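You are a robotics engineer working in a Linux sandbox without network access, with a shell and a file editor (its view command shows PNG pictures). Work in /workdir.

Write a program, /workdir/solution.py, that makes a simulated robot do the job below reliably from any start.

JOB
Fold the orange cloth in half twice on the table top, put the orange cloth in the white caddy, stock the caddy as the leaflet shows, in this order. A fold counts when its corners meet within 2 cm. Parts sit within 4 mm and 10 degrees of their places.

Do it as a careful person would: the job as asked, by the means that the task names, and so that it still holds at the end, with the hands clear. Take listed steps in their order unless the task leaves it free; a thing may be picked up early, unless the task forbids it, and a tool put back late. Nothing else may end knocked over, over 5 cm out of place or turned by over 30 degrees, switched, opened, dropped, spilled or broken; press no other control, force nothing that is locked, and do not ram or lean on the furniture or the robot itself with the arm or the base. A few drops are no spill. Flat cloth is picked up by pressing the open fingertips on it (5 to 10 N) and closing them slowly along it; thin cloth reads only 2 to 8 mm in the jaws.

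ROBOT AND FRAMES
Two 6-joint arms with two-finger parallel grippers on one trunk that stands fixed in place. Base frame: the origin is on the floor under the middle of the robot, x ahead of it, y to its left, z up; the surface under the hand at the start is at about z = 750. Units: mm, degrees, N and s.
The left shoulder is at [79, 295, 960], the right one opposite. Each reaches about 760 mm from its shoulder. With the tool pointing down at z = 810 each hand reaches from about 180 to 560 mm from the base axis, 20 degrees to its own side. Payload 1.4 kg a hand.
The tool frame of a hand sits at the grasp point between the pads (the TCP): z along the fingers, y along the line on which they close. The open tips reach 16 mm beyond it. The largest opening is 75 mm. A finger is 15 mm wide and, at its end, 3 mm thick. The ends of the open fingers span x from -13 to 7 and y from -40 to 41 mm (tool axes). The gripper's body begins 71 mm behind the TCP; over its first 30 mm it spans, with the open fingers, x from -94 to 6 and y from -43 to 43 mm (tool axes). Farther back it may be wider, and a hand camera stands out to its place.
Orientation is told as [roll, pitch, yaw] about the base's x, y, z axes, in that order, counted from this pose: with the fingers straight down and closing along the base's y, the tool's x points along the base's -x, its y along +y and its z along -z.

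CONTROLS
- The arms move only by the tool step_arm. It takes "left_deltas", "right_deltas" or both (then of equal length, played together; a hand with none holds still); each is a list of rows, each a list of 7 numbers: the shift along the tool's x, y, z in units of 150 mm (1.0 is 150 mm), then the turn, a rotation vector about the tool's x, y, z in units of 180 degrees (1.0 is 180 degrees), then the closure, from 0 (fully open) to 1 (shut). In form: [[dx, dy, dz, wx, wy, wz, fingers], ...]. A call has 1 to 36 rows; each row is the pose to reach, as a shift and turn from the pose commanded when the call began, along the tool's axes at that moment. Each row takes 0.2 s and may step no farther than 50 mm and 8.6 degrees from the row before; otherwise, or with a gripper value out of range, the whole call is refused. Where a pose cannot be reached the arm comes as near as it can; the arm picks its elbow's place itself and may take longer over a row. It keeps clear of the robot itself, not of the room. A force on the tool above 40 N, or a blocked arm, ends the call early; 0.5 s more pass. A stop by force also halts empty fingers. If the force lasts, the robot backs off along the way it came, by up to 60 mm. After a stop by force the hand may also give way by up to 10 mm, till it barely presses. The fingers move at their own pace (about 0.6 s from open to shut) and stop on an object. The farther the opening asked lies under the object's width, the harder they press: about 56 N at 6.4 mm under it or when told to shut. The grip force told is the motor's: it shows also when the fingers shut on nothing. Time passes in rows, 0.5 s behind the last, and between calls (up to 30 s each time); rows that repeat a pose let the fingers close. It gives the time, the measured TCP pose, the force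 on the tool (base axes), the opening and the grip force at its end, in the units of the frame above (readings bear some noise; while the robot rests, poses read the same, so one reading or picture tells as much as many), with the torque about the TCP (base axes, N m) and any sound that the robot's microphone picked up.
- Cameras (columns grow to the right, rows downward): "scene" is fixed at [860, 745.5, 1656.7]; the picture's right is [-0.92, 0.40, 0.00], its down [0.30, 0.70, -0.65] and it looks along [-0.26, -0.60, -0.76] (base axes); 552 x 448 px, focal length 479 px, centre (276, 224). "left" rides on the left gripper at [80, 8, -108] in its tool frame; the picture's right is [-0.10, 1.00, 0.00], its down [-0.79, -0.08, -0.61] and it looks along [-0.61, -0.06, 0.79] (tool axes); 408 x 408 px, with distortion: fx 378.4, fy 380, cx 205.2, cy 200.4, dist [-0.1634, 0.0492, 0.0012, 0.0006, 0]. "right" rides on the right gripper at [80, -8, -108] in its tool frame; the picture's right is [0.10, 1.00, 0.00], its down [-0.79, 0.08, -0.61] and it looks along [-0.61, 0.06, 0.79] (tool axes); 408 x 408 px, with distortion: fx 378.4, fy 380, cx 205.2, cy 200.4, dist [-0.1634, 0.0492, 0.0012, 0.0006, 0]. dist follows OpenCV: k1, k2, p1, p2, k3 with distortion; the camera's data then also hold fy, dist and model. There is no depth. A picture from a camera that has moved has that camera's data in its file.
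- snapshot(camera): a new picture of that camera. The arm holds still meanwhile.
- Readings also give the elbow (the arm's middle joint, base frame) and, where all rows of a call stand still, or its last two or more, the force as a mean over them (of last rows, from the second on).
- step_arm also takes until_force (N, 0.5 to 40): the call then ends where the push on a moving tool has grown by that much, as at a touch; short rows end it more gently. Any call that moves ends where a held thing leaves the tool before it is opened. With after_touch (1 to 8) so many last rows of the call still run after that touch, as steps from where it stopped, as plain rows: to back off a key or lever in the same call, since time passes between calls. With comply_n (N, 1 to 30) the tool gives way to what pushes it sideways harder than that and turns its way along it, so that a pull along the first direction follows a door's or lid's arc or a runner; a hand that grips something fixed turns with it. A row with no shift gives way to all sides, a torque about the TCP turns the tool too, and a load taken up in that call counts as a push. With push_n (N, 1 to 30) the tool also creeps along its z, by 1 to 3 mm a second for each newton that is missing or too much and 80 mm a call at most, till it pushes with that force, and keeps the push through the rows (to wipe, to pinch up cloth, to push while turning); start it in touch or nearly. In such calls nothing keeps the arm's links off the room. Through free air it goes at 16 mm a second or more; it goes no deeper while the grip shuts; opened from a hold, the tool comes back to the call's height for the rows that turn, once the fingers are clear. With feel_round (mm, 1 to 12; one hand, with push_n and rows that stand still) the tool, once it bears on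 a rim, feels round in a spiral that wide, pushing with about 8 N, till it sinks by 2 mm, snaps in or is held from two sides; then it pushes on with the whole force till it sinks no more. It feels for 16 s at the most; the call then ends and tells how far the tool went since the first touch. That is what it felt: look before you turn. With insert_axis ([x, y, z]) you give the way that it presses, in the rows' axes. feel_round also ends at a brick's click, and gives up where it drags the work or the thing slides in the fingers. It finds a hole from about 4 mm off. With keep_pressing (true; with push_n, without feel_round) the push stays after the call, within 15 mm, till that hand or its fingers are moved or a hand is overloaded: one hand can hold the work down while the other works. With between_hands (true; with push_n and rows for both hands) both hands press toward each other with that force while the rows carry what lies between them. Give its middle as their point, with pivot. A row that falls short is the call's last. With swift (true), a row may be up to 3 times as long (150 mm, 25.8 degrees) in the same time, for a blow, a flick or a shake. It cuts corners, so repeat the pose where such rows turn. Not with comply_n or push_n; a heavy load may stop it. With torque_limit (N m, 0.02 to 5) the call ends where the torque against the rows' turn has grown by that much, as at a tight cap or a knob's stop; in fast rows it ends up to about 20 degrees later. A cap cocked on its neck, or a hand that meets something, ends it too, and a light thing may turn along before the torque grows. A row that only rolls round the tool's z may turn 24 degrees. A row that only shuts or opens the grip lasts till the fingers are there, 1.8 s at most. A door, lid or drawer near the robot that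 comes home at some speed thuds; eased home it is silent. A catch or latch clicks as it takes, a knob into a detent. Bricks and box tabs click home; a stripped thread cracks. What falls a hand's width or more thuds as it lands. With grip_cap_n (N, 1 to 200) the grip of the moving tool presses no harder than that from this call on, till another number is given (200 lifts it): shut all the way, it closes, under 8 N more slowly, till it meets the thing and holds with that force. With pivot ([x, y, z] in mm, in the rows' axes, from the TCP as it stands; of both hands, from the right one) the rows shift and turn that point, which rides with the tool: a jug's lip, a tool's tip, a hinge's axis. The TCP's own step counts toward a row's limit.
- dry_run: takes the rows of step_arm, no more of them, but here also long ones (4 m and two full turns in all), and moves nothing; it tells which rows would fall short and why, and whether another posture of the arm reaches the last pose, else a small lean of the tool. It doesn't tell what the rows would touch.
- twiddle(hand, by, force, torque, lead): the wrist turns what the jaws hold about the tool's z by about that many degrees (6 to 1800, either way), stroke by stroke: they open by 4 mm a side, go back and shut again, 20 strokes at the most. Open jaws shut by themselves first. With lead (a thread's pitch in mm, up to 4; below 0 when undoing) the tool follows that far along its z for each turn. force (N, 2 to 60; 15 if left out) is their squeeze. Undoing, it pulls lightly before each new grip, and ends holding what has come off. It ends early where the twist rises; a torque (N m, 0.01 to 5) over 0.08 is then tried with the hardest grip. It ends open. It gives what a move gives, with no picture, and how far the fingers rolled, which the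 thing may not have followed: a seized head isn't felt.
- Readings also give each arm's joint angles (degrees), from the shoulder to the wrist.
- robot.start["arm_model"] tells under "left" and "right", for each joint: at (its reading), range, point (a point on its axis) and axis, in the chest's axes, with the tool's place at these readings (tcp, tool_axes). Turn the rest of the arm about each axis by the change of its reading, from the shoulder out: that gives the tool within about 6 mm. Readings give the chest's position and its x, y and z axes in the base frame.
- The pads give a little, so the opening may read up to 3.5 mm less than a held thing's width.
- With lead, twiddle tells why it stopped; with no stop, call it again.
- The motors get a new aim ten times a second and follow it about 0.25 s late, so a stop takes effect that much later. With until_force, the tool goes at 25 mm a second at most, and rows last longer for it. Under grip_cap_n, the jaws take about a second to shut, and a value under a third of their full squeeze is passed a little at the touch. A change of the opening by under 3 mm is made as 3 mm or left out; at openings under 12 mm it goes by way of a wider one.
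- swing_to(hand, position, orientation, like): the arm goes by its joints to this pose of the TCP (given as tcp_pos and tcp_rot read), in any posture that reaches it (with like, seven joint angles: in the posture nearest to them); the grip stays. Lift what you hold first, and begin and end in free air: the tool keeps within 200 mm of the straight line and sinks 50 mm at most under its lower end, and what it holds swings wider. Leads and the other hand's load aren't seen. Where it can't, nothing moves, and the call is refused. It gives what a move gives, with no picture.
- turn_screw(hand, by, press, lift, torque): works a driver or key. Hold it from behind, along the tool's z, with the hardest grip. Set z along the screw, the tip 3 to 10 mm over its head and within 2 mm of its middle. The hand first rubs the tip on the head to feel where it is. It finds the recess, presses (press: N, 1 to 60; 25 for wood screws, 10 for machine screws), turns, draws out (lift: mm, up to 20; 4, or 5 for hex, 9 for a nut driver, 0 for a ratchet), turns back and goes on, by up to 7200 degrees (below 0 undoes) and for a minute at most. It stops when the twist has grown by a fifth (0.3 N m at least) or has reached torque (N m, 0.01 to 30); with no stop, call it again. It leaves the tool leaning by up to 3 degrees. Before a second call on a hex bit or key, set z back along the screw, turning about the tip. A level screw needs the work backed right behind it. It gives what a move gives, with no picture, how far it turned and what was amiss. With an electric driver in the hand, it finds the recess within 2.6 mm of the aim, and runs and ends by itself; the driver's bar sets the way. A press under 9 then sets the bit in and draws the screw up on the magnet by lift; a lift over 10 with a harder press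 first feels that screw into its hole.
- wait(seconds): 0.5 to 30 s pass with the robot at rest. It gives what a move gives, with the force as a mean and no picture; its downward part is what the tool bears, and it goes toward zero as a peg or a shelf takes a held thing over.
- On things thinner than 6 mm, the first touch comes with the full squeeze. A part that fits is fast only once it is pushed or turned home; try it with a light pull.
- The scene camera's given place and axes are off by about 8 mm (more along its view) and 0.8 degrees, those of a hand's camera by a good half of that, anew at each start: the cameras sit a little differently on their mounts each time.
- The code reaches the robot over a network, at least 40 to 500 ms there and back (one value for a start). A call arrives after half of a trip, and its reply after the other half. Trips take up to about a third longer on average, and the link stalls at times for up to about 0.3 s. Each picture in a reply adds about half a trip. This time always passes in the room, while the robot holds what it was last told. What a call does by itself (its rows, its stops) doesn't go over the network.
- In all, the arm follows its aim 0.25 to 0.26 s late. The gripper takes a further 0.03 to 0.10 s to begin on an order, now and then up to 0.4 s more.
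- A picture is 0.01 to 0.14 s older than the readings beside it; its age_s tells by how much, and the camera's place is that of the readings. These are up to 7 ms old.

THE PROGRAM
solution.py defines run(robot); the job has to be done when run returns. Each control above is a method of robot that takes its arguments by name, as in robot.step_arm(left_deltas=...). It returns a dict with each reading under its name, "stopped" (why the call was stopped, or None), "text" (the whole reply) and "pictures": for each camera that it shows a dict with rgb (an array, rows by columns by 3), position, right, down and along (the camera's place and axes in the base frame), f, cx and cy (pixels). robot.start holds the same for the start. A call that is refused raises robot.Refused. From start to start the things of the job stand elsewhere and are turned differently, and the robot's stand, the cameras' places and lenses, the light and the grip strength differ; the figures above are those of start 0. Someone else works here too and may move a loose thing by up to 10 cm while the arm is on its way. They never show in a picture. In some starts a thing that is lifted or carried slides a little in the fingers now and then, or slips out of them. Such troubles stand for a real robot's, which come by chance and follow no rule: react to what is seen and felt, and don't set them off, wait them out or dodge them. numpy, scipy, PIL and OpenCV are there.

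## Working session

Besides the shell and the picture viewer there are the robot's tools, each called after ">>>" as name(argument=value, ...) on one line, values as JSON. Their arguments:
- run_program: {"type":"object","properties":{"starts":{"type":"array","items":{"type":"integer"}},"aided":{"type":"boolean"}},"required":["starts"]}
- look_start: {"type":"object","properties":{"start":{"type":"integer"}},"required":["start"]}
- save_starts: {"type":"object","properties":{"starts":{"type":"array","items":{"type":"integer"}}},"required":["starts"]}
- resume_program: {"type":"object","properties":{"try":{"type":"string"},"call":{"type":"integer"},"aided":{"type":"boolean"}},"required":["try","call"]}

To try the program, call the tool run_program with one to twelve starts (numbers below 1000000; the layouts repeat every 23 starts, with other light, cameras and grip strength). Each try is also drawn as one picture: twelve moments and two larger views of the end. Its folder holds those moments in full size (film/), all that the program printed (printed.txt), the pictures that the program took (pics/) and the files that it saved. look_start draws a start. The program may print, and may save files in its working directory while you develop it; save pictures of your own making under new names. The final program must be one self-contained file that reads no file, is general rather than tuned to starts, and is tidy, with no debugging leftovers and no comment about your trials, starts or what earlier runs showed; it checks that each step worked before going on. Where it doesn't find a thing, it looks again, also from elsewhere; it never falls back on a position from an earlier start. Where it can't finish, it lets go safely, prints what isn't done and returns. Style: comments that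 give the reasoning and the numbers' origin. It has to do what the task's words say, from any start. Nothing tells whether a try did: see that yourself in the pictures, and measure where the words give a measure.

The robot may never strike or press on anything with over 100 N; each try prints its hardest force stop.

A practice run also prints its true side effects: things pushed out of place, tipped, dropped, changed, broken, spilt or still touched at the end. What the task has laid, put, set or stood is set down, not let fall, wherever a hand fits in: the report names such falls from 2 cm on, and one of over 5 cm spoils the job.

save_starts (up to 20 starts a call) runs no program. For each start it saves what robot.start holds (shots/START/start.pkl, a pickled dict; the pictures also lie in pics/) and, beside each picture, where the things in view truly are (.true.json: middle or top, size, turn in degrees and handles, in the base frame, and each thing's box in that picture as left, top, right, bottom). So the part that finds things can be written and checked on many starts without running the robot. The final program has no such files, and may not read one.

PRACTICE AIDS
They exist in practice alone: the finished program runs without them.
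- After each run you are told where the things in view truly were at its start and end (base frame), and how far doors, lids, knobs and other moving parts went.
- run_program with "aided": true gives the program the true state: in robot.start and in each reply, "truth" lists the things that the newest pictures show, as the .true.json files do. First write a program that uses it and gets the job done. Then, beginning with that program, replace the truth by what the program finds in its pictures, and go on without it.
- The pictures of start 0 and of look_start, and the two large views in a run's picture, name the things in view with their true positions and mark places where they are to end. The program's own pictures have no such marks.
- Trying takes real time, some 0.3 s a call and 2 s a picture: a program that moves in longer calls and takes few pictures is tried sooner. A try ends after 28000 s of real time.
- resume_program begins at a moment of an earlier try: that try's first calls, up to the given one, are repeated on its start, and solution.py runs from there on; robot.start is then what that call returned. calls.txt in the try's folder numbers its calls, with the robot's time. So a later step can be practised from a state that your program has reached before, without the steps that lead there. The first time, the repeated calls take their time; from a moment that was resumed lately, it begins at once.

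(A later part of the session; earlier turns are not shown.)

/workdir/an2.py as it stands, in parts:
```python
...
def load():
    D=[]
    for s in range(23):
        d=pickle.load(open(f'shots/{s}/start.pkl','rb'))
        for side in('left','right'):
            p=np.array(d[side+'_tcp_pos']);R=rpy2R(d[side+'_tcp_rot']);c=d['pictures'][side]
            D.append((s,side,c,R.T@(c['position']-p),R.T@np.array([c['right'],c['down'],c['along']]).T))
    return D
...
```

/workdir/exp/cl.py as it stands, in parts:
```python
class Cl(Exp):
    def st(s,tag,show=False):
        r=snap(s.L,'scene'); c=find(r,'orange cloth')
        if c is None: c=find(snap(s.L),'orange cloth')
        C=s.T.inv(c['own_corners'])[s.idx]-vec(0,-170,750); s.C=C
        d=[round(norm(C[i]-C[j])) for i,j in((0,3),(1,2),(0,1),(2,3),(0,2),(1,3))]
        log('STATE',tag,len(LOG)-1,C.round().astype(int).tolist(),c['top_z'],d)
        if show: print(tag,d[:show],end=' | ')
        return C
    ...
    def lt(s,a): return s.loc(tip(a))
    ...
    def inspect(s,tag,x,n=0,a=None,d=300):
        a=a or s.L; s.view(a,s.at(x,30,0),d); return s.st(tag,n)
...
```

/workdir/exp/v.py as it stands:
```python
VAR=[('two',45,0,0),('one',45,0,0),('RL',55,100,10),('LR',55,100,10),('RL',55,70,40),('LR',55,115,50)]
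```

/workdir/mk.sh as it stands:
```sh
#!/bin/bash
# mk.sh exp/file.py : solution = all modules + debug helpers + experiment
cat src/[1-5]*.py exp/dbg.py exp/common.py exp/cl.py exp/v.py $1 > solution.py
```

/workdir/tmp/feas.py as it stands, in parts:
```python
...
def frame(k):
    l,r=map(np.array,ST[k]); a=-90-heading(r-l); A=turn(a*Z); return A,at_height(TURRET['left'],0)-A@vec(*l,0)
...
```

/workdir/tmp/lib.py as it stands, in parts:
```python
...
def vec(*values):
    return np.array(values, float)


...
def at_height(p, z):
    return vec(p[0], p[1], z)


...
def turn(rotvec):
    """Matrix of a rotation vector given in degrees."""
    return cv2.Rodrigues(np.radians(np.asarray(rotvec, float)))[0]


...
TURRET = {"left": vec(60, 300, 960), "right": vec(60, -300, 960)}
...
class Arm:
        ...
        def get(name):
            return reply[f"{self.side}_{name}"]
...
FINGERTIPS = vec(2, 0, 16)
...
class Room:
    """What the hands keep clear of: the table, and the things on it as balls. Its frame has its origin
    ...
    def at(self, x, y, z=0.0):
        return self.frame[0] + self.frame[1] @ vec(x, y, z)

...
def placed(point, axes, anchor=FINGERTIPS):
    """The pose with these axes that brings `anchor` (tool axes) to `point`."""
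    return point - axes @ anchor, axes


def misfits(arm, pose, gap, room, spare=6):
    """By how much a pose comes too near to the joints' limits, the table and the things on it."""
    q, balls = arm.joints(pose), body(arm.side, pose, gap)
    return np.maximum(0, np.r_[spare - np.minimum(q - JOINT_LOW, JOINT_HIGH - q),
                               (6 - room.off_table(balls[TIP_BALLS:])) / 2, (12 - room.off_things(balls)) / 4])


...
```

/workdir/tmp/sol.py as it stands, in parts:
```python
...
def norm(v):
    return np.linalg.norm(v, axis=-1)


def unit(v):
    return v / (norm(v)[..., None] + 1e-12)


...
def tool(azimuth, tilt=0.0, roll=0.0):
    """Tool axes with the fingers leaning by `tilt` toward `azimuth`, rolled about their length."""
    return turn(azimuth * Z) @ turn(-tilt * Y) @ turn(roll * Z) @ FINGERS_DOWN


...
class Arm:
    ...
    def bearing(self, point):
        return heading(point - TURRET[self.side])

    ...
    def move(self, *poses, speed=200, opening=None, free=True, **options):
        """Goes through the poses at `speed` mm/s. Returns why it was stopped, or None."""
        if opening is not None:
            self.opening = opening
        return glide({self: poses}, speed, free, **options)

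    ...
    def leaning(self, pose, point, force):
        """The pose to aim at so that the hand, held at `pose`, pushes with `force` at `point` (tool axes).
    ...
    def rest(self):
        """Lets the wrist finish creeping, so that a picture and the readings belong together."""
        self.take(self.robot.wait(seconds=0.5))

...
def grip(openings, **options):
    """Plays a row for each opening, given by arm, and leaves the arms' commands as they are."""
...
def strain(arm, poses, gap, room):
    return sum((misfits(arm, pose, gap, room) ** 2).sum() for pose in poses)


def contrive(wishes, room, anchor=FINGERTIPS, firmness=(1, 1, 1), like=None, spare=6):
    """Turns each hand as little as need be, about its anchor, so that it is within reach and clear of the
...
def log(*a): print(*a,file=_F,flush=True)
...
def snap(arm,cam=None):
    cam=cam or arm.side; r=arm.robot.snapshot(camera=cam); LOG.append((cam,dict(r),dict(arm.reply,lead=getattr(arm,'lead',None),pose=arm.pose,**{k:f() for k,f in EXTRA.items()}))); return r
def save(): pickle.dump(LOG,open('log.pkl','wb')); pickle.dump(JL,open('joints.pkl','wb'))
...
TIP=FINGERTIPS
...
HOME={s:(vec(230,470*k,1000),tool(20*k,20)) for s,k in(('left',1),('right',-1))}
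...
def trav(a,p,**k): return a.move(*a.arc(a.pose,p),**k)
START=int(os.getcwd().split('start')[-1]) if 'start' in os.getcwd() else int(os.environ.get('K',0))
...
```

```bash
cd /workdir; ls runs | tr '\n' ' '; echo; cat exp/e6.py exp/e7.py exp/e8.py; for r in runs/00[89]_* runs/01[0134]_*; do echo $r $(head -c 400 $r/printed.txt | tr '\n' ' '); done
```

```text
003_start20 004_start0 005_start0 006_start0 007_start1 007_start17 007_start2 008_start12 008_start19 008_start2 008_start21 008_start3 009_start1 009_start17 009_start2 009_start3 009_start9 010_start17 010_start18 010_start2 011_start1 011_start18 011_start19 011_start2 011_start8 011_start9 012_start0 012_start1 012_start12 012_start18 012_start19 012_start2 012_start8 012_start9 013_start0 013_start1 013_start12 013_start18 013_start19 013_start2 013_start8 013_start9 014_start100 014_start123 014_start146 014_start169 014_start31 014_start54 014_start77 014_start8 015_start100 015_start123 015_start31 015_start54 015_start77 015_start8 016_start31 016_start54 016_start77 016_start8 017_start100 017_start123 017_start31 017_start54 017_start77 017_start8 018_start17 018_start19 018_start21 018_start3 018_start8 018_start9 019_start17 019_start6 020_start0 020_start17 020_start21 020_start3 020_start8 
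def run(robot):
    A={s:Arm(robot,s) for s in('left','right')}; W=Loc(robot); L,Rt=A['left'],A['right']
    rng=np.random.default_rng(int(L.pose[0][1]*10)%1000)
    home={s:(vec(250,450 if s=='left' else -450,1000),tool(30 if s=="left" else -30,20)) for s in A}
    for s,a in A.items(): a.swing(home[s])
    for s,a in A.items():
        n=0
        for it in range(20000):
            p=W(rng.uniform(-50,520),rng.uniform(-220,120),rng.uniform(880,1060))
            if p[2]<930 and W.inv(p)[0]>380: continue
            tg=W(rng.uniform(-40,60),rng.uniform(0,80),760)
            R=tool(a.bearing(p)+rng.uniform(-50,50),rng.uniform(-10,55),rng.uniform(-60,60))
            v=R.T@(tg-p)-vec(80,0,-108); d=norm(v)
            if unit(v)@vec(-.42,0,.907)<np.cos(np.radians(9)) or not 280<d<650: continue
            if a.room(*[blend(a.pose,(p,R),t) for t in np.linspace(.1,1,10)])<5 or norm((p-TURRET[s])[:2])<250 or norm(p[:2])<300: continue
            a.move((p,R))
            if n%3==0: a.settle((p,R),1.5,2)
            a.take(robot.wait(seconds=.5)); snap(a); n+=1
            if n==16: break
        log('views',n); a.swing(home[s])
    save()
def run(robot):
  try:
    E=Exp(robot); W=E.W; L,Rt=E.L,E.R; v1,g1,g2,photo=VAR[E.key]
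    if photo:
        R=tool(90,60); Rt.swing((vec(400,-300,950)-R@vec(80,0,-108),R))
        for roll in(20,90,-70):
            L.swing((vec(400,60,880),tool(-20,0,roll))); L.rest(); v=E.S.picture(Rt); PH.append((v,L.pose,L.q))
        trav(L,HOME['left']); Rt.swing(HOME['right'])
        pickle.dump([(v.rgb,v.pose,v.focal,v.centre,v.dist,p,q) for v,p,q in PH],open('photo.pkl','wb'))
    NL,NR,FR,FL=E.state('start')
    ml,mr=(NL+FL)/2,(NR+FR)/2; ex=unit(mr-ml); ey=np.cross(Z,ex); G={}
    Y0=E.S.caddy[1][:,1]; back=E.inv((ml+mr)/2)[1]+180
    for a,p,v in((L,ml+ex*(g1/2+8),v1[0]),(Rt,mr-ex*22,v1[1])):
        cd={'P':heading(ey),'Q':heading(ex),'N':a.bearing(p)+90}[v]
        G[a]=(p,E.axes(a,[p,p+Z*140,p-Y0*back+Z*135,p+Y0*20+Z*10],cd))
    for a,(p,R) in G.items(): E.press(a,p,R,g1); snap(a); E.shut(a,p,g1)
    def go(G,d,prof,speed): return E.both({a:[tipat(p+d*s+Z*z,R) for s,z in prof] for a,(p,R) in G.items()},speed)
    go(G,Y0,[(0,30),(0,135),(-back,135),(-back,100)],100); E.state('hang'); [snap(a) for a in G]
    go(G,Y0,[(-back+50,95),(-back+100,60),(-back+145,22),(-back+175,12)],80); E.state('laid')
    for a in G: a.fingers(28,28)
    E.both({a:[(a.pose[0]+[0,0,110],a.pose[1])] for a in G},100)
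    trav(Rt,HOME['right']); NL,NR,FR,FL=E.state('F1'); a=L; E.view(a,W(285,-60,750))
    l,r=(NL+FL)/2,(NR+FR)/2; ex=unit(r-l); ey=np.cross(Z,ex); p=(l+r)/2+ey*58
    R=E.axes(a,[p,p+Z*140,p+Z*130-ex*75,p+ex*85],heading(ex)); E.press(a,p,R,g2,11,754); snap(a); E.shut(a,p,g2,5); snap(a)
    G={a:(p,R)}; go(G,ex,[(0,30),(0,125),(-75,125)],100); E.state('hang'); snap(a)
    go(G,ex,[(-65,100),(-20,82),(25,55),(65,22),(85,12)],80); E.state('laid'); snap(a)
    a.fingers(30,30); a.move((a.pose[0]+[0,0,110],a.pose[1]),speed=100); E.state('F2'); E.view(a,p+ex*30,280)
  finally: save()
PH=[]
def run(robot):
  try:
    E=Exp(robot); W=E.W; L,Rt=E.L,E.R; v1,g1,v2,g2=VAR[E.key]; print(VAR[E.key]); ex,ey=E.ex,E.ey
    NL,NR,FR,FL=E.state('start'); u=unit(NR-NL); v=np.cross(Z,u); P={}
    for a,c,sg in((L,NL,1),(Rt,NR,-1)):
        p=c+u*sg*15+v*(g1/2+6); p=p+v*max(0,-146+g1/2-E.inv(p)[1]); P[a]=p; log('inset',(p-c)@v)
    G=E.pinch({a:(p,E.facing(a,p,v)) for a,p in P.items()},g1)
    mid=E.inv((P[L]+P[Rt])/2); half=norm(P[L]-P[Rt])/2; free=243-g1-6
    def go(prof,speed): return E.way(G,[{a:W(mid[0]+sg*(half-sq),y,750+z) for a,sg in((L,-1),(Rt,1))} for y,z,sq in prof],speed)
    if v1=='S':
        go([(mid[1]-5,30,1),(-185,120,2),(-190,free+20,2),(-190,150,2)],100); E.state('hang')
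        go([(-130,135,2),(-60,110,2),(-5,85,2),(free-180,65,2)],80); C=E.state('hem'); [snap(a) for a in G]
        y0=E.inv((C[2]+C[3])/2)[1]; r=free-122
        go([(y0+120,r,2),(y0+85,r*.8,2),(y0+50,r*.4,2),(y0+g1/2+8,10,2)],70)
    else:
        go([(mid[1]-5,25,1),(mid[1]-90,30,2)],80); C=E.state('pulled'); y0=E.inv((C[2]+C[3])/2)[1]; r=free-122; c=y0-120
        go([(c-r*.8,r*.65,2),(c-r*.3,r,4),(c+r*.3,r,8),(c+r*.8,r*.6,12),(y0-g1/2-6,14,14)],70)
    E.state('laid'); [snap(a) for a in G]
    grip({a:[g1/2,g1,g1] for a in G}); E.way(G,[{a:tip(a)+Z*z for a in G} for z in(40,125)],80,g1)
    trav(Rt,HOME['right']); NL,NR,FR,FL=E.state('F1'); a=L; E.view(a,W(285,-70,750))
    l,r=(NL+FL)/2,(NR+FR)/2; u=unit(r-l); v=np.cross(Z,u); inn=v*(56 if v1=='S' else -56); n=norm(r-l)
    p=(l+r)/2+inn-u*15 if v2=='H' else l+inn+u*(g2/2+7)
    G=E.pinch({a:(p,E.facing(a,p,u))},g2,11,754,5); o=l+inn
    def go(prof,speed): return E.way(G,[{a:o+u*s+Z*z} for s,z in prof],speed,8)
    free=n-g2-7; r=free-n/2
    if v2=='H':
        go([(n/2-15,30),(n/2-15,125),(45,125)],100); E.state('hang'); go([(55,100),(100,82),(145,55),(185,22),(205,12)],80)
    elif v2=='S':
        go([(g2/2+7,30),(20,120),(0,free+25),(-15,free+10)],100); E.state('hang'); go([(15,free-10),(80,free-45),(150,free-90),(205,55)],80)
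        C=E.state('hem'); snap(a); s0=((C[1]+C[2])/2-o)@u
        go([(s0+125,r+8),(s0+95,r),(s0+65,r*.6),(s0+g2/2+9,16)],60)
    else:
        go([(g2/2+15,25),(n/2-r*.7,r*.8),(n/2,r+5),(n/2+r*.7,r*.85),(n-g2/2-15,22)],60)
    E.state('laid'); snap(a)
    grip({a:[g2/3,g2*.66,g2,g2] if v2!='H' else [30,30]}); E.way(G,[{a:tip(a)+Z*z} for z in(40,115)],80,g2); C=E.state('F2'); E.view(a,np.mean(C,0),280)
  finally: save()
runs/008_start12 start [[143, -139, 754], [391, -139, 753], [376, 106, 753], [161, 103, 753]] 776.0 0.96 tilts -0.984807753012208 -0.8660254037844387 mid [[177, -146, 754], [288, -6, 784], [325, 5, 827], [163, 99, 753]] 881.0 0.55 down [[177, -146, 754], [219, -14, 766], [223, 41, 765], [163, 99, 753]] 812.0 0.37 done [[177, -146, 754], [219, -14, 765], [223, 42, 765], [163, 99, 753]] 797.0 0.4
runs/008_start19 start [[160, -146, 754], [408, -156, 753], [403, 91, 753], [187, 95, 753]] 776.0 0.98 tilts -1.0 -0.8191520442889918 mid [[168, -148, 754], [408, -158, 753], [414, 78, 753], [187, 95, 753]] 768.0 0.98 down [[159, -146, 755], [404, -163, 753], [414, 78, 753], [187, 95, 753]] 768.0 1.0 done [[159, -142, 754], [402, -164, 753], [414, 78, 753], [187, 95, 753]] 768.0 0.99 again [[159, -142, 754], [402,
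runs/008_start2 start [[148, -161, 754], [396, -165, 753], [385, 80, 753], [170, 81, 753]] 776.0 0.97 tilts -1.0 -0.8660254037844387 mid [[255, -64, 753], [273, -52, 753], [389, 72, 753], [161, 76, 753]] 862.0 0.52 down [[240, -9, 762], [272, -1, 764], [394, 76, 753], [154, 83, 753]] 785.0 0.36 done [[206, 3, 764], [272, -1, 764], [395, 76, 753], [154, 85, 753]] 799.0 0.37
runs/008_start21 start [[142, -132, 754], [388, -161, 753], [402, 84, 753], [187, 106, 753]] 776.0 0.98 tilts -1.0 -1.0 mid [[226, -26, 755], [372, -162, 753], [402, 83, 753], [254, -30, 753]] 854.0 0.56 down [[290, -67, 764], [373, -161, 753], [403, 82, 753], [308, -45, 763]] 782.0 0.36 done [[294, -81, 768], [383, -154, 753], [400, 89, 753], [308, -40, 764]] 805.0 0.37
runs/008_start3 start [[179, -152, 754], [427, -136, 753], [395, 108, 753], [180, 90, 753]] 776.0 0.98 tilts -0.9396926207859084 -0.984807753012208 mid [[180, -134, 754], [423, -102, 753], [333, 25, 784], [277, 28, 753]] 848.0 0.56 down [[179, -134, 754], [424, -103, 753], [371, -66, 764], [284, -35, 769]] 785.0 0.42 done [[179, -134, 754], [424, -103, 753], [375, -64, 764], [284, -33, 768]] 785.0 0.43
runs/009_start1 F1 [[190, -139, 753], [407, -116, 753], [400, -22, 753], [154, -28, 753]] 784.0 0.64 [117, 94, 218, 245] F2 [[303, -113, 753], [332, -124, 755], [317, -48, 753], [228, -61, 753]] 803.0 0.41 [91, 77, 31, 90]
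runs/009_start17 F1 [[201, -134, 753], [245, -86, 753], [250, 97, 753], [168, -45, 757]] 805.0 0.4 [95, 183, 65, 164] F2 [[295, -123, 753], [251, -87, 753], [283, 38, 753], [254, -101, 756]] 791.0 0.28 [47, 129, 57, 142]
runs/009_start2 F1 [[132, -69, 753], [371, -95, 753], [385, -31, 753], [141, -33, 753]] 773.0 0.51 [38, 65, 240, 243] F2 [[189, -129, 753], [312, -127, 753], [242, -30, 758], [221, -67, 766]] 794.0 0.31 [71, 120, 123, 43]
runs/009_start3 F1 [[155, -80, 753], [394, -12, 753], [424, -17, 753], [184, -10, 753]] 768.0 0.57 [76, 31, 248, 241] F2 [[279, -141, 753], [337, -84, 753], [356, -59, 753], [259, -59, 753]] 790.0 0.29 [84, 31, 82, 98]
runs/009_start9 F1 [[129, -107, 754], [373, -145, 753], [389, 98, 753], [168, 121, 753]] 774.0 0.95 [232, 243, 247, 223] F2 [[275, -176, 752], [289, -142, 753], [365, -24, 753], [187, 41, 753]] 790.0 0.52 [234, 140, 37, 190]
runs/010_start17
runs/010_start18
runs/010_start2
runs/011_start1 F1 778.0 0.55 [67, 18, 249, 243, 233, 260] F2 784.0 0.31 [65, 10, 30, 56, 24, 65]
runs/011_start19 F1 791.0 0.89 [235, 188, 249, 241, 320, 325] F2 786.0 0.46 [95, 158, 132, 51, 118, 179]
runs/011_start8 F1 765.0 0.95 [232, 229, 249, 235, 333, 335] F2 794.0 0.36 [128, 123, 180, 18, 143, 132]
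runs/011_start9 F1 770.0 0.51 [31, 17, 247, 226, 256, 218] F2 783.0 0.28 [7, 30, 42, 18, 22, 42]
runs/013_start0 ('S', 40, 'S', 60) gaps [3.5, 3.6] F1 780.0 0.49 [92, 12, 243, 240, 247, 239] gaps [8.4] F2 801.0 0.44 [78, 98, 74, 167, 147, 136]
runs/013_start1 ('C', 32, 'S', 50) gaps [0.0, 0.0] F1 766.0 0.99 [237, 245, 233, 240, 338, 338] gaps [6.7] F2 808.0 0.28 [53, 61, 94, 29, 66, 63]
runs/013_start12 ('S', 32, 'H', 65) gaps [3.9, 0.6] F1 787.0 0.4 [35, 146, 145, 220, 208, 135] gaps [9.8] F2 798.0 0.32 [81, 154, 131, 74, 32, 152]
runs/013_start18 ('S', 36, 'S', 70) gaps [0.0, 0.0] F1 784.0 0.81 [145, 242, 246, 218, 274, 321] gaps [8.2] F2 786.0 0.48 [166, 134, 145, 98, 203, 41]
runs/013_start19 ('C', 40, 'H', 65) gaps [0.0, 0.0] F1 772.0 0.99 [237, 246, 249, 228, 340, 338] gaps [4.6] F2 794.0 0.38 [119, 125, 45, 170, 169, 107]
runs/013_start2 ('C', 40, 'C', 60) gaps [4.3, 0.0] F1 777.0 0.66 [44, 230, 236, 243, 227, 277] gaps [0.0] F2 779.0 0.66 [47, 233, 234, 243, 239, 274]
runs/013_start9 ('S', 40, 'C', 50) gaps [3.9, 0.0] F1 777.0 0.46 [134, 103, 240, 230, 253, 166] gaps [0.0] F2 803.0 0.39 [112, 103, 182, 238, 192, 177]
runs/014_start100 ('P', 'far', 70, 35, 11, 0) [3.8] [3.8, 3.2] F1 773.0 0.5 [19, 7, 244, 241, 244, 242] | [10.0] F2 910.0 0.16 [25, 86, 75, 61, 77, 55] |
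runs/014_start123 ('P', 'far', 70, 60, 11, 40) [3.5] [0.0, 3.5] F1 780.0 0.48 [168, 42, 195, 201, 161, 223] | [13.0] F2 921.0 0.2 [177, 43, 140, 110, 126, 91] |
runs/014_start146 ('P', 'near', 60, 35, 18, 40) [3.7] [0.5, 2.7] F1 793.0 0.51 [231, 38, 171, 227, 177, 190] | [8.7] F2 804.0 0.3 [108, 28, 152, 77, 127, 83] |
runs/014_start169 ('P', 'near', 60, 60, 18, 0) [3.9] [0.0, 3.6] F1 796.0 0.45 [230, 42, 130, 219, 129, 177] | [8.6] F2 810.0 0.29 [76, 15, 139, 143, 142, 148] |
runs/014_start31 ('Q', 'far', 70, 35, 11, 40) [3.6, 3.9] F1 782.0 0.51 [47, 22, 247, 242, 265, 222] | [8.4] F2 785.0 0.3 [22, 45, 50, 33, 26, 46] |
runs/014_start54 ('Q', 'near', 60, 60, 18, 40) [3.4, 4.0] F1 771.0 0.53 [70, 66, 243, 239, 258, 243] | [10.6] F2 793.0 0.28 [33, 33, 21, 12, 43, 21] |
runs/014_start77 ('Q', 'near', 60, 35, 18, 0) [3.4, 3.9] F1 774.0 0.56 [51, 14, 249, 241, 258, 234] | [7.8] F2 786.0 0.31 [57, 27, 10, 20, 36, 48] |
runs/014_start8 ('Q', 'far', 70, 60, 11, 0) [3.6, 4.0] F1 781.0 0.53 [54, 27, 247, 241, 270, 216] | [9.0] F2 790.0 0.29 [23, 38, 21, 55, 38, 25] |
```

```bash
cd /workdir; cat src/[1-5]*.py > tmp/lib.py; cat > tmp/stands.py <<'EOF'
import sys,json,glob; sys.path.insert(0,'/workdir/tmp')
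from lib import *
np.set_printoptions(suppress=True,precision=1,linewidth=200)
ST={'A':(723,281,-135),'B':(723,210,-135),'C':(723,139,-135),'D':None,'E':None,'F':None,'G':(513,210,-90),'H':(463,610,-90)}
def truth(k):
    out={}
    for f in glob.glob(f'/workdir/shots/{k}/pics/*.true.json'):
        j=json.load(open(f)); j=j if isinstance(j,list) else j.get('things',j)
        for t in j: out.setdefault(t['name']+('_top' if 'top' in t else ''),t)
    return out
for n,k in(('D',4),('E',5),('F',16)):
    t=truth(k)['white caddy_top']; ST[n]=(*t['top'][:2],t['yaw'])
def room(n):
    r=Room(); A=turn(ST[n][2]*Z); r.frame=(at_height(ST[n],750)-170*A[:,1],A); return r
class FA(Arm):
    def __init__(s,side): s.side=side; s.flaws=np.zeros(18)
AR={k:FA(k) for k in TURRET}
def pad(r,t,a,sg):
    n=vec(0,np.cos(np.radians(t)),np.sin(np.radians(t))); d=np.cos(np.radians(a))*vec(0,n[2],-n[1])+np.sin(np.radians(a))*X
    return r.frame[1]@np.c_[np.cross(sg*n,d),sg*n,d]
def low(r,x,y,z,g,p): return placed(r.at(x,y,z),pad(r,*p),FINGERTIPS-p[2]*g/2*Y)
EOF
cat > tmp/feas2.py <<'EOF'
from stands import *
print(ST)
for n in ST:
    r=room(n); line=n
    for side,x in(('right',365),('right',400),('left',180),('left',390)):
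        best={}
        for sg in(1,-1):
          for t in(20,25,30,35,40,45):
            z0=-min(22,75*np.sin(np.radians(t))-8)
            for a in range(-40,41,10):
                c=0
                for y,z in((-32,z0),(-12,z0),(-2,4)):
                    g=np.clip((8-z)/np.sin(np.radians(t)),9,75); P=low(r,x,y,z,g,(t,a,sg)); m=misfits(AR[side],P,g,r); c+=(m**2).sum()
                if c<1: best[sg]=(t,a) if sg not in best or t>best[sg][0] or abs(a)<abs(best[sg][1]) else best[sg]
        line+=f' | {side[0]}{x} {best}'
    print(line)
print(pad(room('G'),30,0,1))
EOF
cd tmp; python3 feas2.py
```

```text
{'A': (723, 281, -135), 'B': (723, 210, -135), 'C': (723, 139, -135), 'D': (688.0, 175.0, -135.0), 'E': (759.0, 316.0, -135.0), 'F': (688.0, 104.0, -135.0), 'G': (513, 210, -90), 'H': (463, 610, -90)}
A | r365 {-1: (40, -30)} | r400 {-1: (30, -20)} | l180 {-1: (45, 0)} | l390 {1: (40, 0), -1: (45, 10)}
B | r365 {-1: (45, -20)} | r400 {-1: (35, 0)} | l180 {1: (45, -20), -1: (45, 0)} | l390 {1: (45, 10), -1: (45, 10)}
C | r365 {-1: (45, 0)} | r400 {-1: (40, 10)} | l180 {1: (45, 0), -1: (45, 0)} | l390 {1: (45, 10), -1: (45, 10)}
D | r365 {-1: (30, 0)} | r400 {-1: (25, 10)} | l180 {1: (45, 0), -1: (45, 0)} | l390 {1: (40, 40), -1: (45, 30)}
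E | r365 {-1: (45, -40)} | r400 {-1: (45, -30)} | l180 {-1: (45, 0)} | l390 {1: (45, 0), -1: (45, 0)}
F | r365 {-1: (35, 10)} | r400 {-1: (30, 20)} | l180 {1: (45, 0), -1: (45, 0)} | l390 {1: (40, 40), -1: (45, 30)}
G | r365 {1: (40, -10), -1: (45, 30)} | r400 {1: (40, -20), -1: (45, 30)} | l180 {1: (45, -30)} | l390 {1: (40, 10)}
H | r365 {-1: (30, -20)} | r400 {-1: (30, -10)} | l180 {1: (30, -30), -1: (35, 0)} | l390 {1: (30, 0), -1: (30, 30)}
[[-0.   0.9  0.5]
 [ 1.   0.   0. ]
 [ 0.   0.5 -0.9]]
```

```bash
cd /workdir
cat > exp/c2.py <<'EOF'
class C2(Cl):
    def spath(s,t,over=20):
        sn=np.sin(np.radians(t)); z0=-min(22,75*sn-8)
        return [(y,z,float(np.clip((9-z)/sn,9,75))) for y,z in((-over-14,z0),(-11,z0),(-9,-8),(-4,1),(-2,4))]
    def pads(s,a,x,a0,sides=(1,-1),t0=40):
        out=[]
        for sg in sides:
            for t in(25,30,35,40,45):
                for an in range(-40,41,10):
                    pad=(t,an,sg); out.append((strain(a,[s.low(x,*w,pad) for w in s.spath(t)[::2]],60,s.things)+((t-t0)/20)**2+((an-a0)/40)**2,pad))
        return sorted(out)
    def scoop(s,a,x,pad,over=20):
        R=s.pad(*pad); log('scoop',a.side,x,pad); P=s.spath(pad[0],over)
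        trav(a,contrive({a:(s.at(x,-15,100),R,60)},s.things)[0][a],opening=P[0][2]); dy=0
        for k in range(3):
            low=lambda y,z,g: s.low(x,y+dy,z,g,pad)
            a.move(low(P[0][0],20,P[0][2]),speed=120,opening=P[0][2]); a.rest(); snap(a)
            a.move(low(*P[0]),low(*P[1]),speed=50)
            for y,z,g in P[2:]: a.move(low(y,z,g),speed=40,opening=g)
            grip({a:[0,0]}); a.rest(); snap(a)
            log('scooped',a.gap,s.lt(a)); print('s',pad[0],a.gap,end=' ')
            if a.gap<18: break
            grip({a:[50,50]}); dy-=5
        assert 1<a.gap<18
    def drag(s,a,p,d,N=4,top=2):
        at=s.at; R=tool(a.bearing(at(*p)),10)
        P=contrive({a:(at(p[0],p[1],top),R,0)},s.things,spare=10)[0][a]; R=P[1]
        trav(a,contrive({a:(at(p[0],p[1],110),R,0)},s.things)[0][a],opening=0)
        a.move(placed(at(p[0],p[1],top+38),R),placed(at(p[0],p[1],top+12),R),speed=100); f0=a.force
        a.move(P,a.leaning(P,TIP,-N*Z),speed=30,free=False); p0=s.lt(a); more=0*X
        for k in range(3):
            Q=placed(at(*(p0+d+more)[:2],top),R); a.move(a.leaning(Q,TIP,-N*Z),speed=40,free=False); e=at_height(p0+d-s.lt(a),0); log('dragged',p0-p,e,a.force-f0)
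            if norm(e)<3: break
            more=more+e*.8
        e=s.lt(a); a.move(placed(at(e[0],e[1],top+16),R),placed(at(e[0],e[1],90),R),speed=80)
        return p0,e-p0
    def test(s,tag,p,d,N,top=8):
        C0=s.C; p0,done=s.drag(s.L,at_height(p,0),d,N,top); C=s.inspect(tag,280)
        log('TEST',tag,N,'finger',p0.round(),done.round(),'moves',(C-C0).round().astype(int).tolist()); return C
    def bring(s,over=18):
        C=s.inspect('start',280,d=380)
        for k in range(6):
            e=vec(over-hang(C[0]),over-hang(C[1])); i=int(abs(e).argmax())
            if abs(e).max()<6: break
            u=unit(at_height(C[1]-C[0],0)); p=C[i]+u*(30,-30)[i]; p[1]=max(12+max(e[i],0),p[1]+20)
            s.drag(s.L,at_height(p,0),-Y*e[i]); C=s.inspect('dragged',280,d=380)
        print('d',k,end=' '); return C
    def fold1(s,over=18,tm=30,free=205,tl=None):
        E=s; L,Rt,at=E.L,E.R,E.at; C=s.bring(); NL,NR=C[:2]
        pads={L:E.pads(L,NL[0]+22,15)[0],Rt:E.pads(Rt,NR[0]-22,-15)[0]}; log(list(pads.values())); pads={a:p[1] for a,p in pads.items()}
        o={}; trav(L,HOME['left'])
        for a,i,dx in((Rt,1,-22),(L,0,22)):
            E.scoop(a,C[i][0]+dx,pads[a]); c0=C[i]; C=E.st('scooped'); o[a]=C[i]-E.lt(a); log('in hand',o[a],c0[0]-E.lt(a)[0],hang(c0))
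        span=245-o[Rt][0]+o[L][0]-2; xr=max(E.lt(Rt)[0]-15,362); xs={L:xr-span,Rt:xr}; Rs={a:E.pad(tl or pads[a][0],*pads[a][1:]) for a in pads}; Rm={a:E.pad(tm,*pads[a][1:]) for a in pads}
        def go(prof,speed,R): return s.go([{a:(vec(xs[a],*f(a)),R[a]) for a in xs} for f in prof],speed)
        far={a:np.sqrt((230-norm(o[a][1:]))**2-85**2)-over for a in xs}
        s.go([{a:(E.lt(a)+vec(0,-10,40),Rm[a]) for a in xs}],60)
        for k in range(3):
            go([lambda a:(-45,235),lambda a:(-45,110)],110,Rm); s.st('hang')
            go([lambda a:(30,100),lambda a:(far[a],85)],90,Rm); s.st('swept'); log('hands',[E.lt(a) for a in xs],list(far.values()))
            go([lambda a:(118-over,95),lambda a:(73-over,82),lambda a:(38-over,52)],70,Rs); C=s.st('back')
            for a in xs: a.rest(); snap(a)
            h={L:hang(C[3]),Rt:hang(C[2])}; print('o',[round(x) for x in h.values()],end=' ')
            if max(abs(x-over) for x in h.values())<9: break
            for a in xs: far[a]+=np.clip(h[a]-over,-35,35)*.8
        dx=(C[3][0]+C[2][0]-(xs[L]+o[L][0]+xs[Rt]+o[Rt][0]))/2
        end={a:vec(xs[a]+dx,norm(o[a][1:])-h[a],9) for a in xs}
        s.go([{a:(end[a]+vec(0,y,z),Rs[a]) for a in Rs} for y,z in((4,16),(0,0))],50); s.st('laid'); log('hands',[E.lt(a) for a in xs])
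        for a in Rs: a.rest(); snap(a)
        E.letgo(pads); trav(Rt,HOME['right'])
        return E.inspect('F1',xr-100,2)
    def letgo(s,pads,g=20):
        P={a:a.pose for a in pads}
        for a in pads: a.opening=g
        for y,z in((-8,3),(-32,8),(-40,50)): s.go([{a:(s.loc(P[a][0]+P[a][1]@TIP)+vec(0,y,z),P[a][1]) for a in pads}],40,g)
        for a in pads: a.rest(); snap(a)
def hang(c): return -c[1] if c[1]>-3 else np.hypot(c[1],min(c[2]-3,0))
EOF
cat > exp/e14.py <<'EOF'
def run(robot):
  try:
    over,tl,N={8:(18,None,2),31:(-15,12,4),54:(-15,25,8),77:(18,None,5),0:(-15,12,2),21:(18,None,8),17:(-15,12,5)}[START]
    E=C2(robot); C=E.fold1(over,tl=tl); m=C.mean(0)
    if over>0: C=E.test('crease+y',vec(m[0],max(m[1],-18)+95,0),Y*33,N)
    C=E.test('left corner -y',C[0]+vec(18,18,0),-Y*12,N)
    C=E.test('right corner -x',C[1]+vec(-18,18,0),-X*12,N)
    C=E.test('right corner +y',C[1]+vec(-18,18,0),Y*12,N)
    C=E.test('left crease -y',C[0]+vec(30,95,0),-Y*25,N)
    C=E.test('right mid -y',C[1]+vec(-30,50,0),-Y*25,N)
  except (AssertionError,Trouble) as e: print('stop',e)
  finally: save()
EOF
sed -i 's#exp/cl.py exp/v.py#exp/cl.py exp/c2.py#' mk.sh; ./mk.sh exp/e14.py; sed 's/assert .*$/pass/' solution.py > tmp/sol.py; for k in 0 21; do K=$k python3 fake.py $k 2>&1| tail -3; done
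```

```text
d 5 s 25 75.0 s 25 75.0 s 25 75.0 s 40 75.0 s 40 75.0 s 40 75.0 o [-266, -264] o [-266, -264] o [-266, -264] F1 [242, 246] | time 294.39999999999986
d 5 s 30 75.1 s 30 75.1 s 30 75.1 s 35 75.1 s 35 75.1 s 35 75.1 o [-276, -254] o [-276, -254] o [-276, -254] F1 [242, 245] | time 317.8999999999999
```

>>> run_program(starts=[8,31,54,77,0,21,17], aided=true)

```text
start 8: the program ran to its end; ended at 362 s after 222 calls; force stops 0; side effects: none; picture: runs/021_start8/film.png
truly, at the start (base frame, mm): orange cloth middle [515.0, 10.0, 754.0], its own corners [[518.0, 184.0, 754.0], [340.0, 11.0, 753.0], [523.0, -154.0, 753.0], [674.0, -1.0, 753.0]], 97% lying open; table top top [885.0, -34.0, 750.0], turned -45.0 degrees; white caddy top [723.0, 210.0, 754.0], turned -135.0 degrees; sealed blue spray middle [287.0, -175.0, 814.0], turned -39.0 degrees; small refill bottle middle [338.0, -135.0, 800.0], turned -66.0 degrees; small water bottle middle [273.0, -100.0, 800.0], turned 128.0 degrees; orange funnel middle [458.0, -160.0, 781.0], turned -48.0 degrees; neck brush middle [340.0, -220.0, 812.0], turned -39.0 degrees; kit board middle [313.0, -150.0, 769.0], turned -129.0 degrees; wiping cloth middle [429.0, -343.0, 760.0], its own corners [[440.0, -290.0, 753.0], [548.0, -319.0, 753.0], [481.0, -387.0, 760.0], [297.0, -335.0, 767.0]], 65% lying open; sponge middle [580.0, -169.0, 766.0]; small funnel middle [665.0, -78.0, 784.0], turned -45.0 degrees; label middle [635.0, -333.0, 751.0], turned -45.0 degrees
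truly, at the end (base frame, mm): orange cloth middle [447.0, 135.0, 754.0], its own corners [[491.0, 257.0, 723.0], [318.0, 95.0, 741.0], [328.0, 96.0, 739.0], [509.0, 249.0, 751.0]], 49% lying open; table top top [885.0, -34.0, 750.0], turned -45.0 degrees; white caddy top [723.0, 210.0, 754.0], turned -135.0 degrees; orange funnel middle [458.0, -160.0, 781.0], turned -48.0 degrees; wiping cloth middle [429.0, -343.0, 760.0], its own corners [[440.0, -290.0, 753.0], [548.0, -319.0, 753.0], [481.0, -387.0, 760.0], [297.0, -335.0, 767.0]], 65% lying open; kit board middle [313.0, -150.0, 769.0], turned -129.0 degrees; bottle carton lid middle [569.0, -527.0, 878.0], turned to -0.0 degrees (shut 0.0, open 150.0); small funnel middle [665.0, -78.0, 784.0], turned -45.0 degrees; sponge middle [580.0, -169.0, 766.0]; bottle carton middle [576.0, -519.0, 814.0], turned -45.0 degrees; white caddy middle [743.0, 191.0, 768.0], turned -135.0 degrees
truly, parts that move: bottle carton lid turns from 0 (shut) to 150 (open) degrees: -0 at the start, -0 to -0 on the way, -0 at the end; black spray button slides from 0 (shut) to 6 (open) mm: -0 at the start, -0 to -0 on the way, -0 at the end; white spray button slides from 0 (shut) to 6 (open) mm: -0 at the start, -0 to -0 on the way, -0 at the end
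d 5 s 30 3.2 s 40 5.0 o [-43, -23] o [-23, 13] o [-9, 32] F1 [36, 8] |

start 31: the program ran to its end; ended at 179 s after 115 calls; force stops 0; side effects: kit cloth is still touched; picture: runs/021_start31/film.png
truly, at the start (base frame, mm): orange cloth middle [515.0, 10.0, 754.0], its own corners [[518.0, 184.0, 754.0], [340.0, 11.0, 753.0], [523.0, -154.0, 753.0], [674.0, -1.0, 753.0]], 97% lying open; table top top [885.0, -34.0, 750.0], turned -45.0 degrees; white caddy top [723.0, 210.0, 754.0], turned -135.0 degrees; sealed blue spray middle [287.0, -175.0, 814.0], turned -39.0 degrees; small refill bottle middle [338.0, -135.0, 800.0], turned -66.0 degrees; small water bottle middle [273.0, -100.0, 800.0], turned 128.0 degrees; orange funnel middle [458.0, -160.0, 781.0], turned -48.0 degrees; neck brush middle [340.0, -220.0, 812.0], turned -39.0 degrees; kit board middle [313.0, -150.0, 769.0], turned -129.0 degrees; wiping cloth middle [429.0, -343.0, 760.0], its own corners [[439.0, -290.0, 753.0], [548.0, -319.0, 753.0], [480.0, -387.0, 760.0], [297.0, -335.0, 767.0]], 65% lying open; sponge middle [580.0, -170.0, 766.0]; label middle [635.0, -333.0, 751.0], turned -45.0 degrees; label middle [659.0, -309.0, 751.0], turned -45.0 degrees; small funnel middle [665.0, -78.0, 784.0], turned -45.0 degrees; label backing card middle [665.0, -339.0, 750.0], turned -45.0 degrees; bottle carton middle [576.0, -520.0, 814.0], turned -45.0 degrees
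truly, at the end (base frame, mm): orange cloth middle [474.0, 61.0, 753.0], its own corners [[467.0, 233.0, 741.0], [309.0, 45.0, 776.0], [480.0, -107.0, 753.0], [643.0, 70.0, 753.0]], 99% lying open; table top top [885.0, -34.0, 750.0], turned -45.0 degrees; white caddy top [723.0, 210.0, 754.0], turned -135.0 degrees; sealed blue spray middle [287.0, -175.0, 814.0], turned -39.0 degrees; small refill bottle middle [338.0, -135.0, 800.0], turned -66.0 degrees; orange funnel middle [458.0, -160.0, 781.0], turned -48.0 degrees; neck brush middle [340.0, -220.0, 812.0], turned -39.0 degrees; kit board middle [313.0, -150.0, 769.0], turned -129.0 degrees; sponge middle [580.0, -170.0, 766.0]; white caddy middle [743.0, 190.0, 768.0], turned -135.0 degrees; small funnel middle [665.0, -78.0, 784.0], turned -45.0 degrees; wiping cloth middle [429.0, -343.0, 760.0], its own corners [[439.0, -290.0, 753.0], [548.0, -319.0, 753.0], [480.0, -387.0, 760.0], [297.0, -335.0, 767.0]], 65% lying open
truly, parts that move: black spray button slides from 0 (shut) to 6 (open) mm: -0 at the start, -0 to -0 on the way, -0 at the end
d 5 s 30 3.4 s 40 0.0 stop

start 54: the program ran to its end; ended at 256 s after 175 calls; force stops 0; side effects: none; picture: runs/021_start54/film.png
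truly, at the start (base frame, mm): orange cloth middle [515.0, 10.0, 754.0], its own corners [[518.0, 184.0, 754.0], [340.0, 11.0, 753.0], [523.0, -154.0, 753.0], [674.0, -1.0, 753.0]], 97% lying open; table top top [885.0, -34.0, 750.0], turned -45.0 degrees; white caddy top [723.0, 210.0, 754.0], turned -135.0 degrees; sealed blue spray middle [287.0, -175.0, 814.0], turned -39.0 degrees; small refill bottle middle [338.0, -135.0, 800.0], turned -66.0 degrees; small water bottle middle [273.0, -100.0, 800.0], turned 128.0 degrees; orange funnel middle [458.0, -160.0, 781.0], turned -48.0 degrees; neck brush middle [340.0, -220.0, 812.0], turned -39.0 degrees; wiping cloth middle [429.0, -343.0, 760.0], its own corners [[440.0, -290.0, 753.0], [548.0, -319.0, 753.0], [481.0, -387.0, 760.0], [297.0, -335.0, 767.0]], 65% lying open; bottle carton lid middle [569.0, -527.0, 878.0], turned to -0.0 degrees (shut 0.0, open 150.0); kit board middle [313.0, -150.0, 769.0], turned -129.0 degrees; bottle carton middle [576.0, -519.0, 814.0], turned -45.0 degrees
truly, at the end (base frame, mm): orange cloth middle [446.0, 112.0, 756.0], its own corners [[478.0, 244.0, 750.0], [324.0, 58.0, 762.0], [324.0, 55.0, 756.0], [475.0, 239.0, 744.0]], 52% lying open; table top top [885.0, -34.0, 750.0], turned -45.0 degrees; white caddy top [723.0, 210.0, 754.0], turned -135.0 degrees; small refill bottle middle [338.0, -135.0, 800.0], turned -66.0 degrees; small water bottle middle [273.0, -100.0, 800.0], turned 128.0 degrees; orange funnel middle [458.0, -160.0, 781.0], turned -48.0 degrees; wiping cloth middle [429.0, -343.0, 760.0], its own corners [[440.0, -290.0, 753.0], [548.0, -319.0, 753.0], [481.0, -387.0, 760.0], [297.0, -335.0, 767.0]], 65% lying open; kit board middle [313.0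, -150.0, 769.0], turned -129.0 degrees; bottle carton lid middle [569.0, -527.0, 878.0], turned to -0.0 degrees (shut 0.0, open 150.0); small funnel middle [665.0, -78.0, 784.0], turned -45.0 degrees; sponge middle [580.0, -169.0, 766.0]; bottle carton middle [576.0, -519.0, 814.0], turned -45.0 degrees; white caddy middle [743.0, 191.0, 768.0], turned -135.0 degrees
truly, parts that move: bottle carton lid turns from 0 (shut) to 150 (open) degrees: -0 at the start, -0 to -0 on the way, -0 at the end; black spray button slides from 0 (shut) to 6 (open) mm: -0 at the start, -0 to -0 on the way, -0 at the end; white spray button slides from 0 (shut) to 6 (open) mm: -0 at the start, -0 to -0 on the way, -0 at the end
d 3 s 30 3.2 s 40 3.1 o [-22, -33] o [-19, -12] F1 [10, 7] |

start 77: the program ran to its end; ended at 149 s after 89 calls; force stops 0; side effects: kit cloth is still touched; picture: runs/021_start77/film.png
truly, at the start (base frame, mm): orange cloth middle [515.0, 10.0, 754.0], its own corners [[518.0, 184.0, 754.0], [340.0, 11.0, 753.0], [523.0, -154.0, 753.0], [674.0, -1.0, 753.0]], 97% lying open; table top top [885.0, -34.0, 750.0], turned -45.0 degrees; white caddy top [723.0, 210.0, 754.0], turned -135.0 degrees; sealed blue spray middle [287.0, -175.0, 814.0], turned -39.0 degrees; small refill bottle middle [338.0, -135.0, 800.0], turned -66.0 degrees; small water bottle middle [273.0, -100.0, 800.0], turned 128.0 degrees; orange funnel middle [458.0, -160.0, 781.0], turned -48.0 degrees; neck brush middle [340.0, -220.0, 812.0], turned -39.0 degrees; kit board middle [313.0, -150.0, 769.0], turned -129.0 degrees; wiping cloth middle [429.0, -343.0, 760.0], its own corners [[439.0, -290.0, 753.0], [548.0, -319.0, 753.0], [480.0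, -387.0, 760.0], [297.0, -335.0, 767.0]], 65% lying open; sponge middle [580.0, -170.0, 766.0]; label middle [635.0, -333.0, 751.0], turned -45.0 degrees; label middle [659.0, -309.0, 751.0], turned -45.0 degrees; bottle carton lid middle [569.0, -527.0, 878.0], turned to -0.0 degrees (shut 0.0, open 150.0); small funnel middle [665.0, -78.0, 784.0], turned -45.0 degrees; label backing card middle [665.0, -339.0, 750.0], turned -45.0 degrees
truly, at the end (base frame, mm): orange cloth middle [470.0, 58.0, 754.0], its own corners [[468.0, 228.0, 739.0], [306.0, 51.0, 785.0], [471.0, -109.0, 753.0], [638.0, 62.0, 753.0]], 98% lying open; table top top [885.0, -34.0, 750.0], turned -45.0 degrees; white caddy top [723.0, 210.0, 754.0], turned -135.0 degrees; sealed blue spray middle [287.0, -175.0, 814.0], turned -39.0 degrees; small refill bottle middle [338.0, -135.0, 800.0], turned -66.0 degrees; small water bottle middle [273.0, -100.0, 800.0], turned 128.0 degrees; orange funnel middle [458.0, -160.0, 781.0], turned -48.0 degrees; neck brush middle [340.0, -220.0, 812.0], turned -39.0 degrees; kit board middle [313.0, -150.0, 769.0], turned -129.0 degrees; sponge middle [580.0, -170.0, 766.0]; white caddy middle [743.0, 190.0, 768.0], turned -135.0 degrees; small funnel middle [665.0, -78.0, 784.0], turned -45.0 degrees; wiping cloth middle [429.0, -343.0, 760.0], its own corners [[439.0, -290.0, 753.0], [548.0, -319.0, 753.0], [480.0, -387.0, 760.0], [297.0, -335.0, 767.0]], 65% lying open
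truly, parts that move: bottle carton lid turns from 0 (shut) to 150 (open) degrees: -0 at the start, -0 to -0 on the way, -0 at the end; black spray button slides from 0 (shut) to 6 (open) mm: -0 at the start, -0 to -0 on the way, -0 at the end; white spray button slides from 0 (shut) to 6 (open) mm: -0 at the start, -0 to -0 on the way, -0 at the end
d 4 s 30 3.1 s 40 0.0 stop

start 0: the program ran to its end; ended at 312 s after 185 calls; force stops 0; side effects: none; picture: runs/021_start0/film.png
truly, at the start (base frame, mm): orange cloth middle [488.0, 83.0, 754.0], its own corners [[494.0, 257.0, 754.0], [314.0, 86.0, 753.0], [494.0, -81.0, 753.0], [648.0, 70.0, 753.0]], 97% lying open; white caddy top [723.0, 281.0, 754.0], turned -135.0 degrees; sealed blue spray middle [315.0, 48.0, 814.0], turned -55.0 degrees; small refill bottle middle [352.0, -32.0, 800.0], turned -54.0 degrees; small water bottle middle [290.0, -35.0, 800.0], turned -44.0 degrees; orange funnel middle [390.0, -91.0, 787.0], turned -54.0 degrees; neck brush middle [336.0, -130.0, 812.0], turned -54.0 degrees; kit board middle [329.0, -55.0, 769.0], turned -144.0 degrees; wiping cloth middle [429.0, -272.0, 760.0], its own corners [[439.0, -219.0, 753.0], [548.0, -248.0, 753.0], [481.0, -316.0, 760.0], [297.0, -264.0, 767.0]], 65% lying open; sponge middle [580.0, -99.0, 766.0]; label middle [635.0, -262.0, 751.0], turned -45.0 degrees; small funnel middle [665.0, -7.0, 784.0], turned -45.0 degrees; label middle [659.0, -238.0, 751.0], turned -45.0 degrees; bottle carton lid middle [569.0, -457.0, 878.0], turned to -0.0 degrees (shut 0.0, open 150.0); label backing card middle [665.0, -268.0, 750.0], turned -45.0 degrees; black spray button middle [740.0, -101.0, 863.0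], slid to -0.0 (shut 0.0, open 6.0)
truly, at the end (base frame, mm): orange cloth middle [414.0, 185.0, 748.0], its own corners [[460.0, 283.0, 680.0], [295.0, 116.0, 728.0], [316.0, 103.0, 754.0], [469.0, 289.0, 707.0]], 43% lying open; white caddy top [723.0, 281.0, 754.0], turned -135.0 degrees; small water bottle middle [290.0, -35.0, 800.0], turned -44.0 degrees; kit board middle [329.0, -55.0, 769.0], turned -144.0 degrees; bottle carton lid middle [569.0, -457.0, 878.0], turned to -0.0 degrees (shut 0.0, open 150.0); small funnel middle [665.0, -7.0, 784.0], turned -45.0 degrees; wiping cloth middle [429.0, -272.0, 760.0], its own corners [[439.0, -219.0, 753.0], [548.0, -248.0, 753.0], [481.0, -316.0, 760.0], [297.0, -264.0, 767.0]], 65% lying open; sponge middle [580.0, -99.0, 766.0]; bottle carton middle [576.0, -449.0, 814.0], turned -45.0 degrees; white caddy middle [743.0, 261.0, 768.0], turned -135.0 degrees; black spray button middle [740.0, -101.0, 863.0], slid to -0.0 (shut 0.0, open 6.0); sprayer middle [740.0, -101.0, 806.0], turned -5.0 degrees
truly, parts that move: bottle carton lid turns from 0 (shut) to 150 (open) degrees: -0 at the start, -0 to -0 on the way, -0 at the end; black spray button slides from 0 (shut) to 6 (open) mm: -0 at the start, -0 to -0 on the way, -0 at the end; white spray button slides from 0 (shut) to 6 (open) mm: -0 at the start, -0 to -0 on the way, -0 at the end
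d 3 s 25 8.3 s 40 3.2 o [-22, -50] o [-13, -31] o [-9, -18] F1 [28, 36] |

start 21: the program ran to its end; ended at 341 s after 195 calls; force stops 0; side effects: kit cloth on the floor; picture: runs/021_start21/film.png
truly, at the start (base frame, mm): orange cloth middle [438.0, 331.0, 754.0], its own corners [[331.0, 468.0, 754.0], [302.0, 222.0, 753.0], [547.0, 208.0, 753.0], [569.0, 423.0, 753.0]], 98% lying open; table top top [750.0, 552.0, 750.0], turned 0.0 degrees; white caddy top [463.0, 610.0, 754.0], turned -90.0 degrees; sealed blue spray middle [409.0, 36.0, 814.0], turned -172.0 degrees; small refill bottle middle [349.0, -34.0, 768.0], turned -6.0 degrees; small water bottle middle [334.0, 119.0, 800.0], turned 136.0 degrees; orange funnel middle [409.0, 130.0, 787.0], turned -18.0 degrees; neck brush middle [480.0, 51.0, 812.0], turned -1.0 degrees; kit board middle [415.0, 90.0, 769.0], turned -91.0 degrees
truly, at the end (base frame, mm): orange cloth middle [278.0, 487.0, 19.0], its own corners [[259.0, 566.0, 15.0], [250.0, 605.0, 5.0], [357.0, 545.0, 20.0], [385.0, 415.0, 9.0]], 34% lying open; table top top [750.0, 552.0, 750.0], turned 0.0 degrees; white caddy top [463.0, 610.0, 754.0], turned -90.0 degrees; sealed blue spray middle [409.0, 36.0, 814.0], turned -172.0 degrees; small refill bottle middle [349.0, -34.0, 768.0], turned -6.0 degrees; small water bottle middle [334.0, 119.0, 800.0], turned 136.0 degrees; orange funnel middle [409.0, 130.0, 787.0], turned -18.0 degrees; neck brush middle [482.0, 46.0, 813.0], turned 0.0 degrees; kit board middle [415.0, 90.0, 769.0], turned -91.0 degrees; small funnel middle [625.0, 365.0, 784.0], turned 0.0 degrees; sponge middle [630.0, 240.0, 766.0]; white caddy middle [491.0, 610.0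, 768.0], turned -90.0 degrees; black spray button middle [745.0, 352.0, 863.0], slid to -0.0 (shut 0.0, open 6.0)
truly, parts that move: black spray button slides from 0 (shut) to 6 (open) mm: -0 at the start, -0 to -0 on the way, -0 at the end
d 3 s 25 7.4 s 30 4.4 o [-56, -32] o [-36, -2] o [-4, 18] F1 [17, 38] |

start 17: the program ran to its end; ended at 294 s after 148 calls; force stops 0; side effects: kit cloth is still touched; picture: runs/021_start17/film.png
truly, at the start (base frame, mm): orange cloth middle [498.0, -82.0, 754.0], its own corners [[375.0, 41.0, 754.0], [376.0, -207.0, 753.0], [621.0, -190.0, 753.0], [616.0, 25.0, 753.0]], 97% lying open; white caddy top [513.0, 210.0, 754.0], turned -90.0 degrees; sealed blue spray middle [402.0, -267.0, 814.0], turned -135.0 degrees; small refill bottle middle [467.0, -237.0, 800.0], turned 64.0 degrees; small water bottle middle [417.0, -352.0, 800.0], turned -4.0 degrees; orange funnel middle [531.0, -246.0, 787.0], turned 12.0 degrees; neck brush middle [545.0, -311.0, 812.0], turned 12.0 degrees; kit board middle [474.0, -287.0, 769.0], turned -78.0 degrees; white caddy middle [541.0, 210.0, 768.0], turned -90.0 degrees; sponge middle [680.0, -160.0, 766.0]
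truly, at the end (base frame, mm): orange cloth middle [382.0, -52.0, 756.0], its own corners [[308.0, 61.0, 734.0], [338.0, -178.0, 762.0], [353.0, -183.0, 755.0], [318.0, 61.0, 738.0]], 51% lying open; white caddy top [513.0, 210.0, 754.0], turned -90.0 degrees; sealed blue spray middle [402.0, -267.0, 814.0], turned -135.0 degrees; small refill bottle middle [467.0, -237.0, 800.0], turned 64.0 degrees; small water bottle middle [417.0, -352.0, 800.0], turned -4.0 degrees; orange funnel middle [531.0, -246.0, 787.0], turned 12.0 degrees; neck brush middle [545.0, -311.0, 812.0], turned 12.0 degrees; kit board middle [474.0, -287.0, 769.0], turned -78.0 degrees; sponge middle [680.0, -160.0, 766.0]; small funnel middle [675.0, -35.0, 784.0], turned 0.0 degrees; wiping cloth middle [696.0, -389.0, 760.0], its own corners [[666.0, -344.0, 753.0], [763.0, -289.0, 753.0], [763.0, -384.0, 760.0], [597.0, -477.0, 767.0]], 65% lying open; white caddy middle [541.0, 210.0, 768.0], turned -90.0 degrees
truly, parts that move: black spray button slides from 0 (shut) to 6 (open) mm: -0 at the start, -0 to -0 on the way, -0 at the end; white spray button slides from 0 (shut) to 6 (open) mm: -0 at the start, -0 to -0 on the way, -0 at the end
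d 3 s 40 3.0 s 40 3.0 o [-50, -25] o [-8, -7] F1 [10, 17] | stop the left arm cannot reach [ 351. -155.  831.]
```

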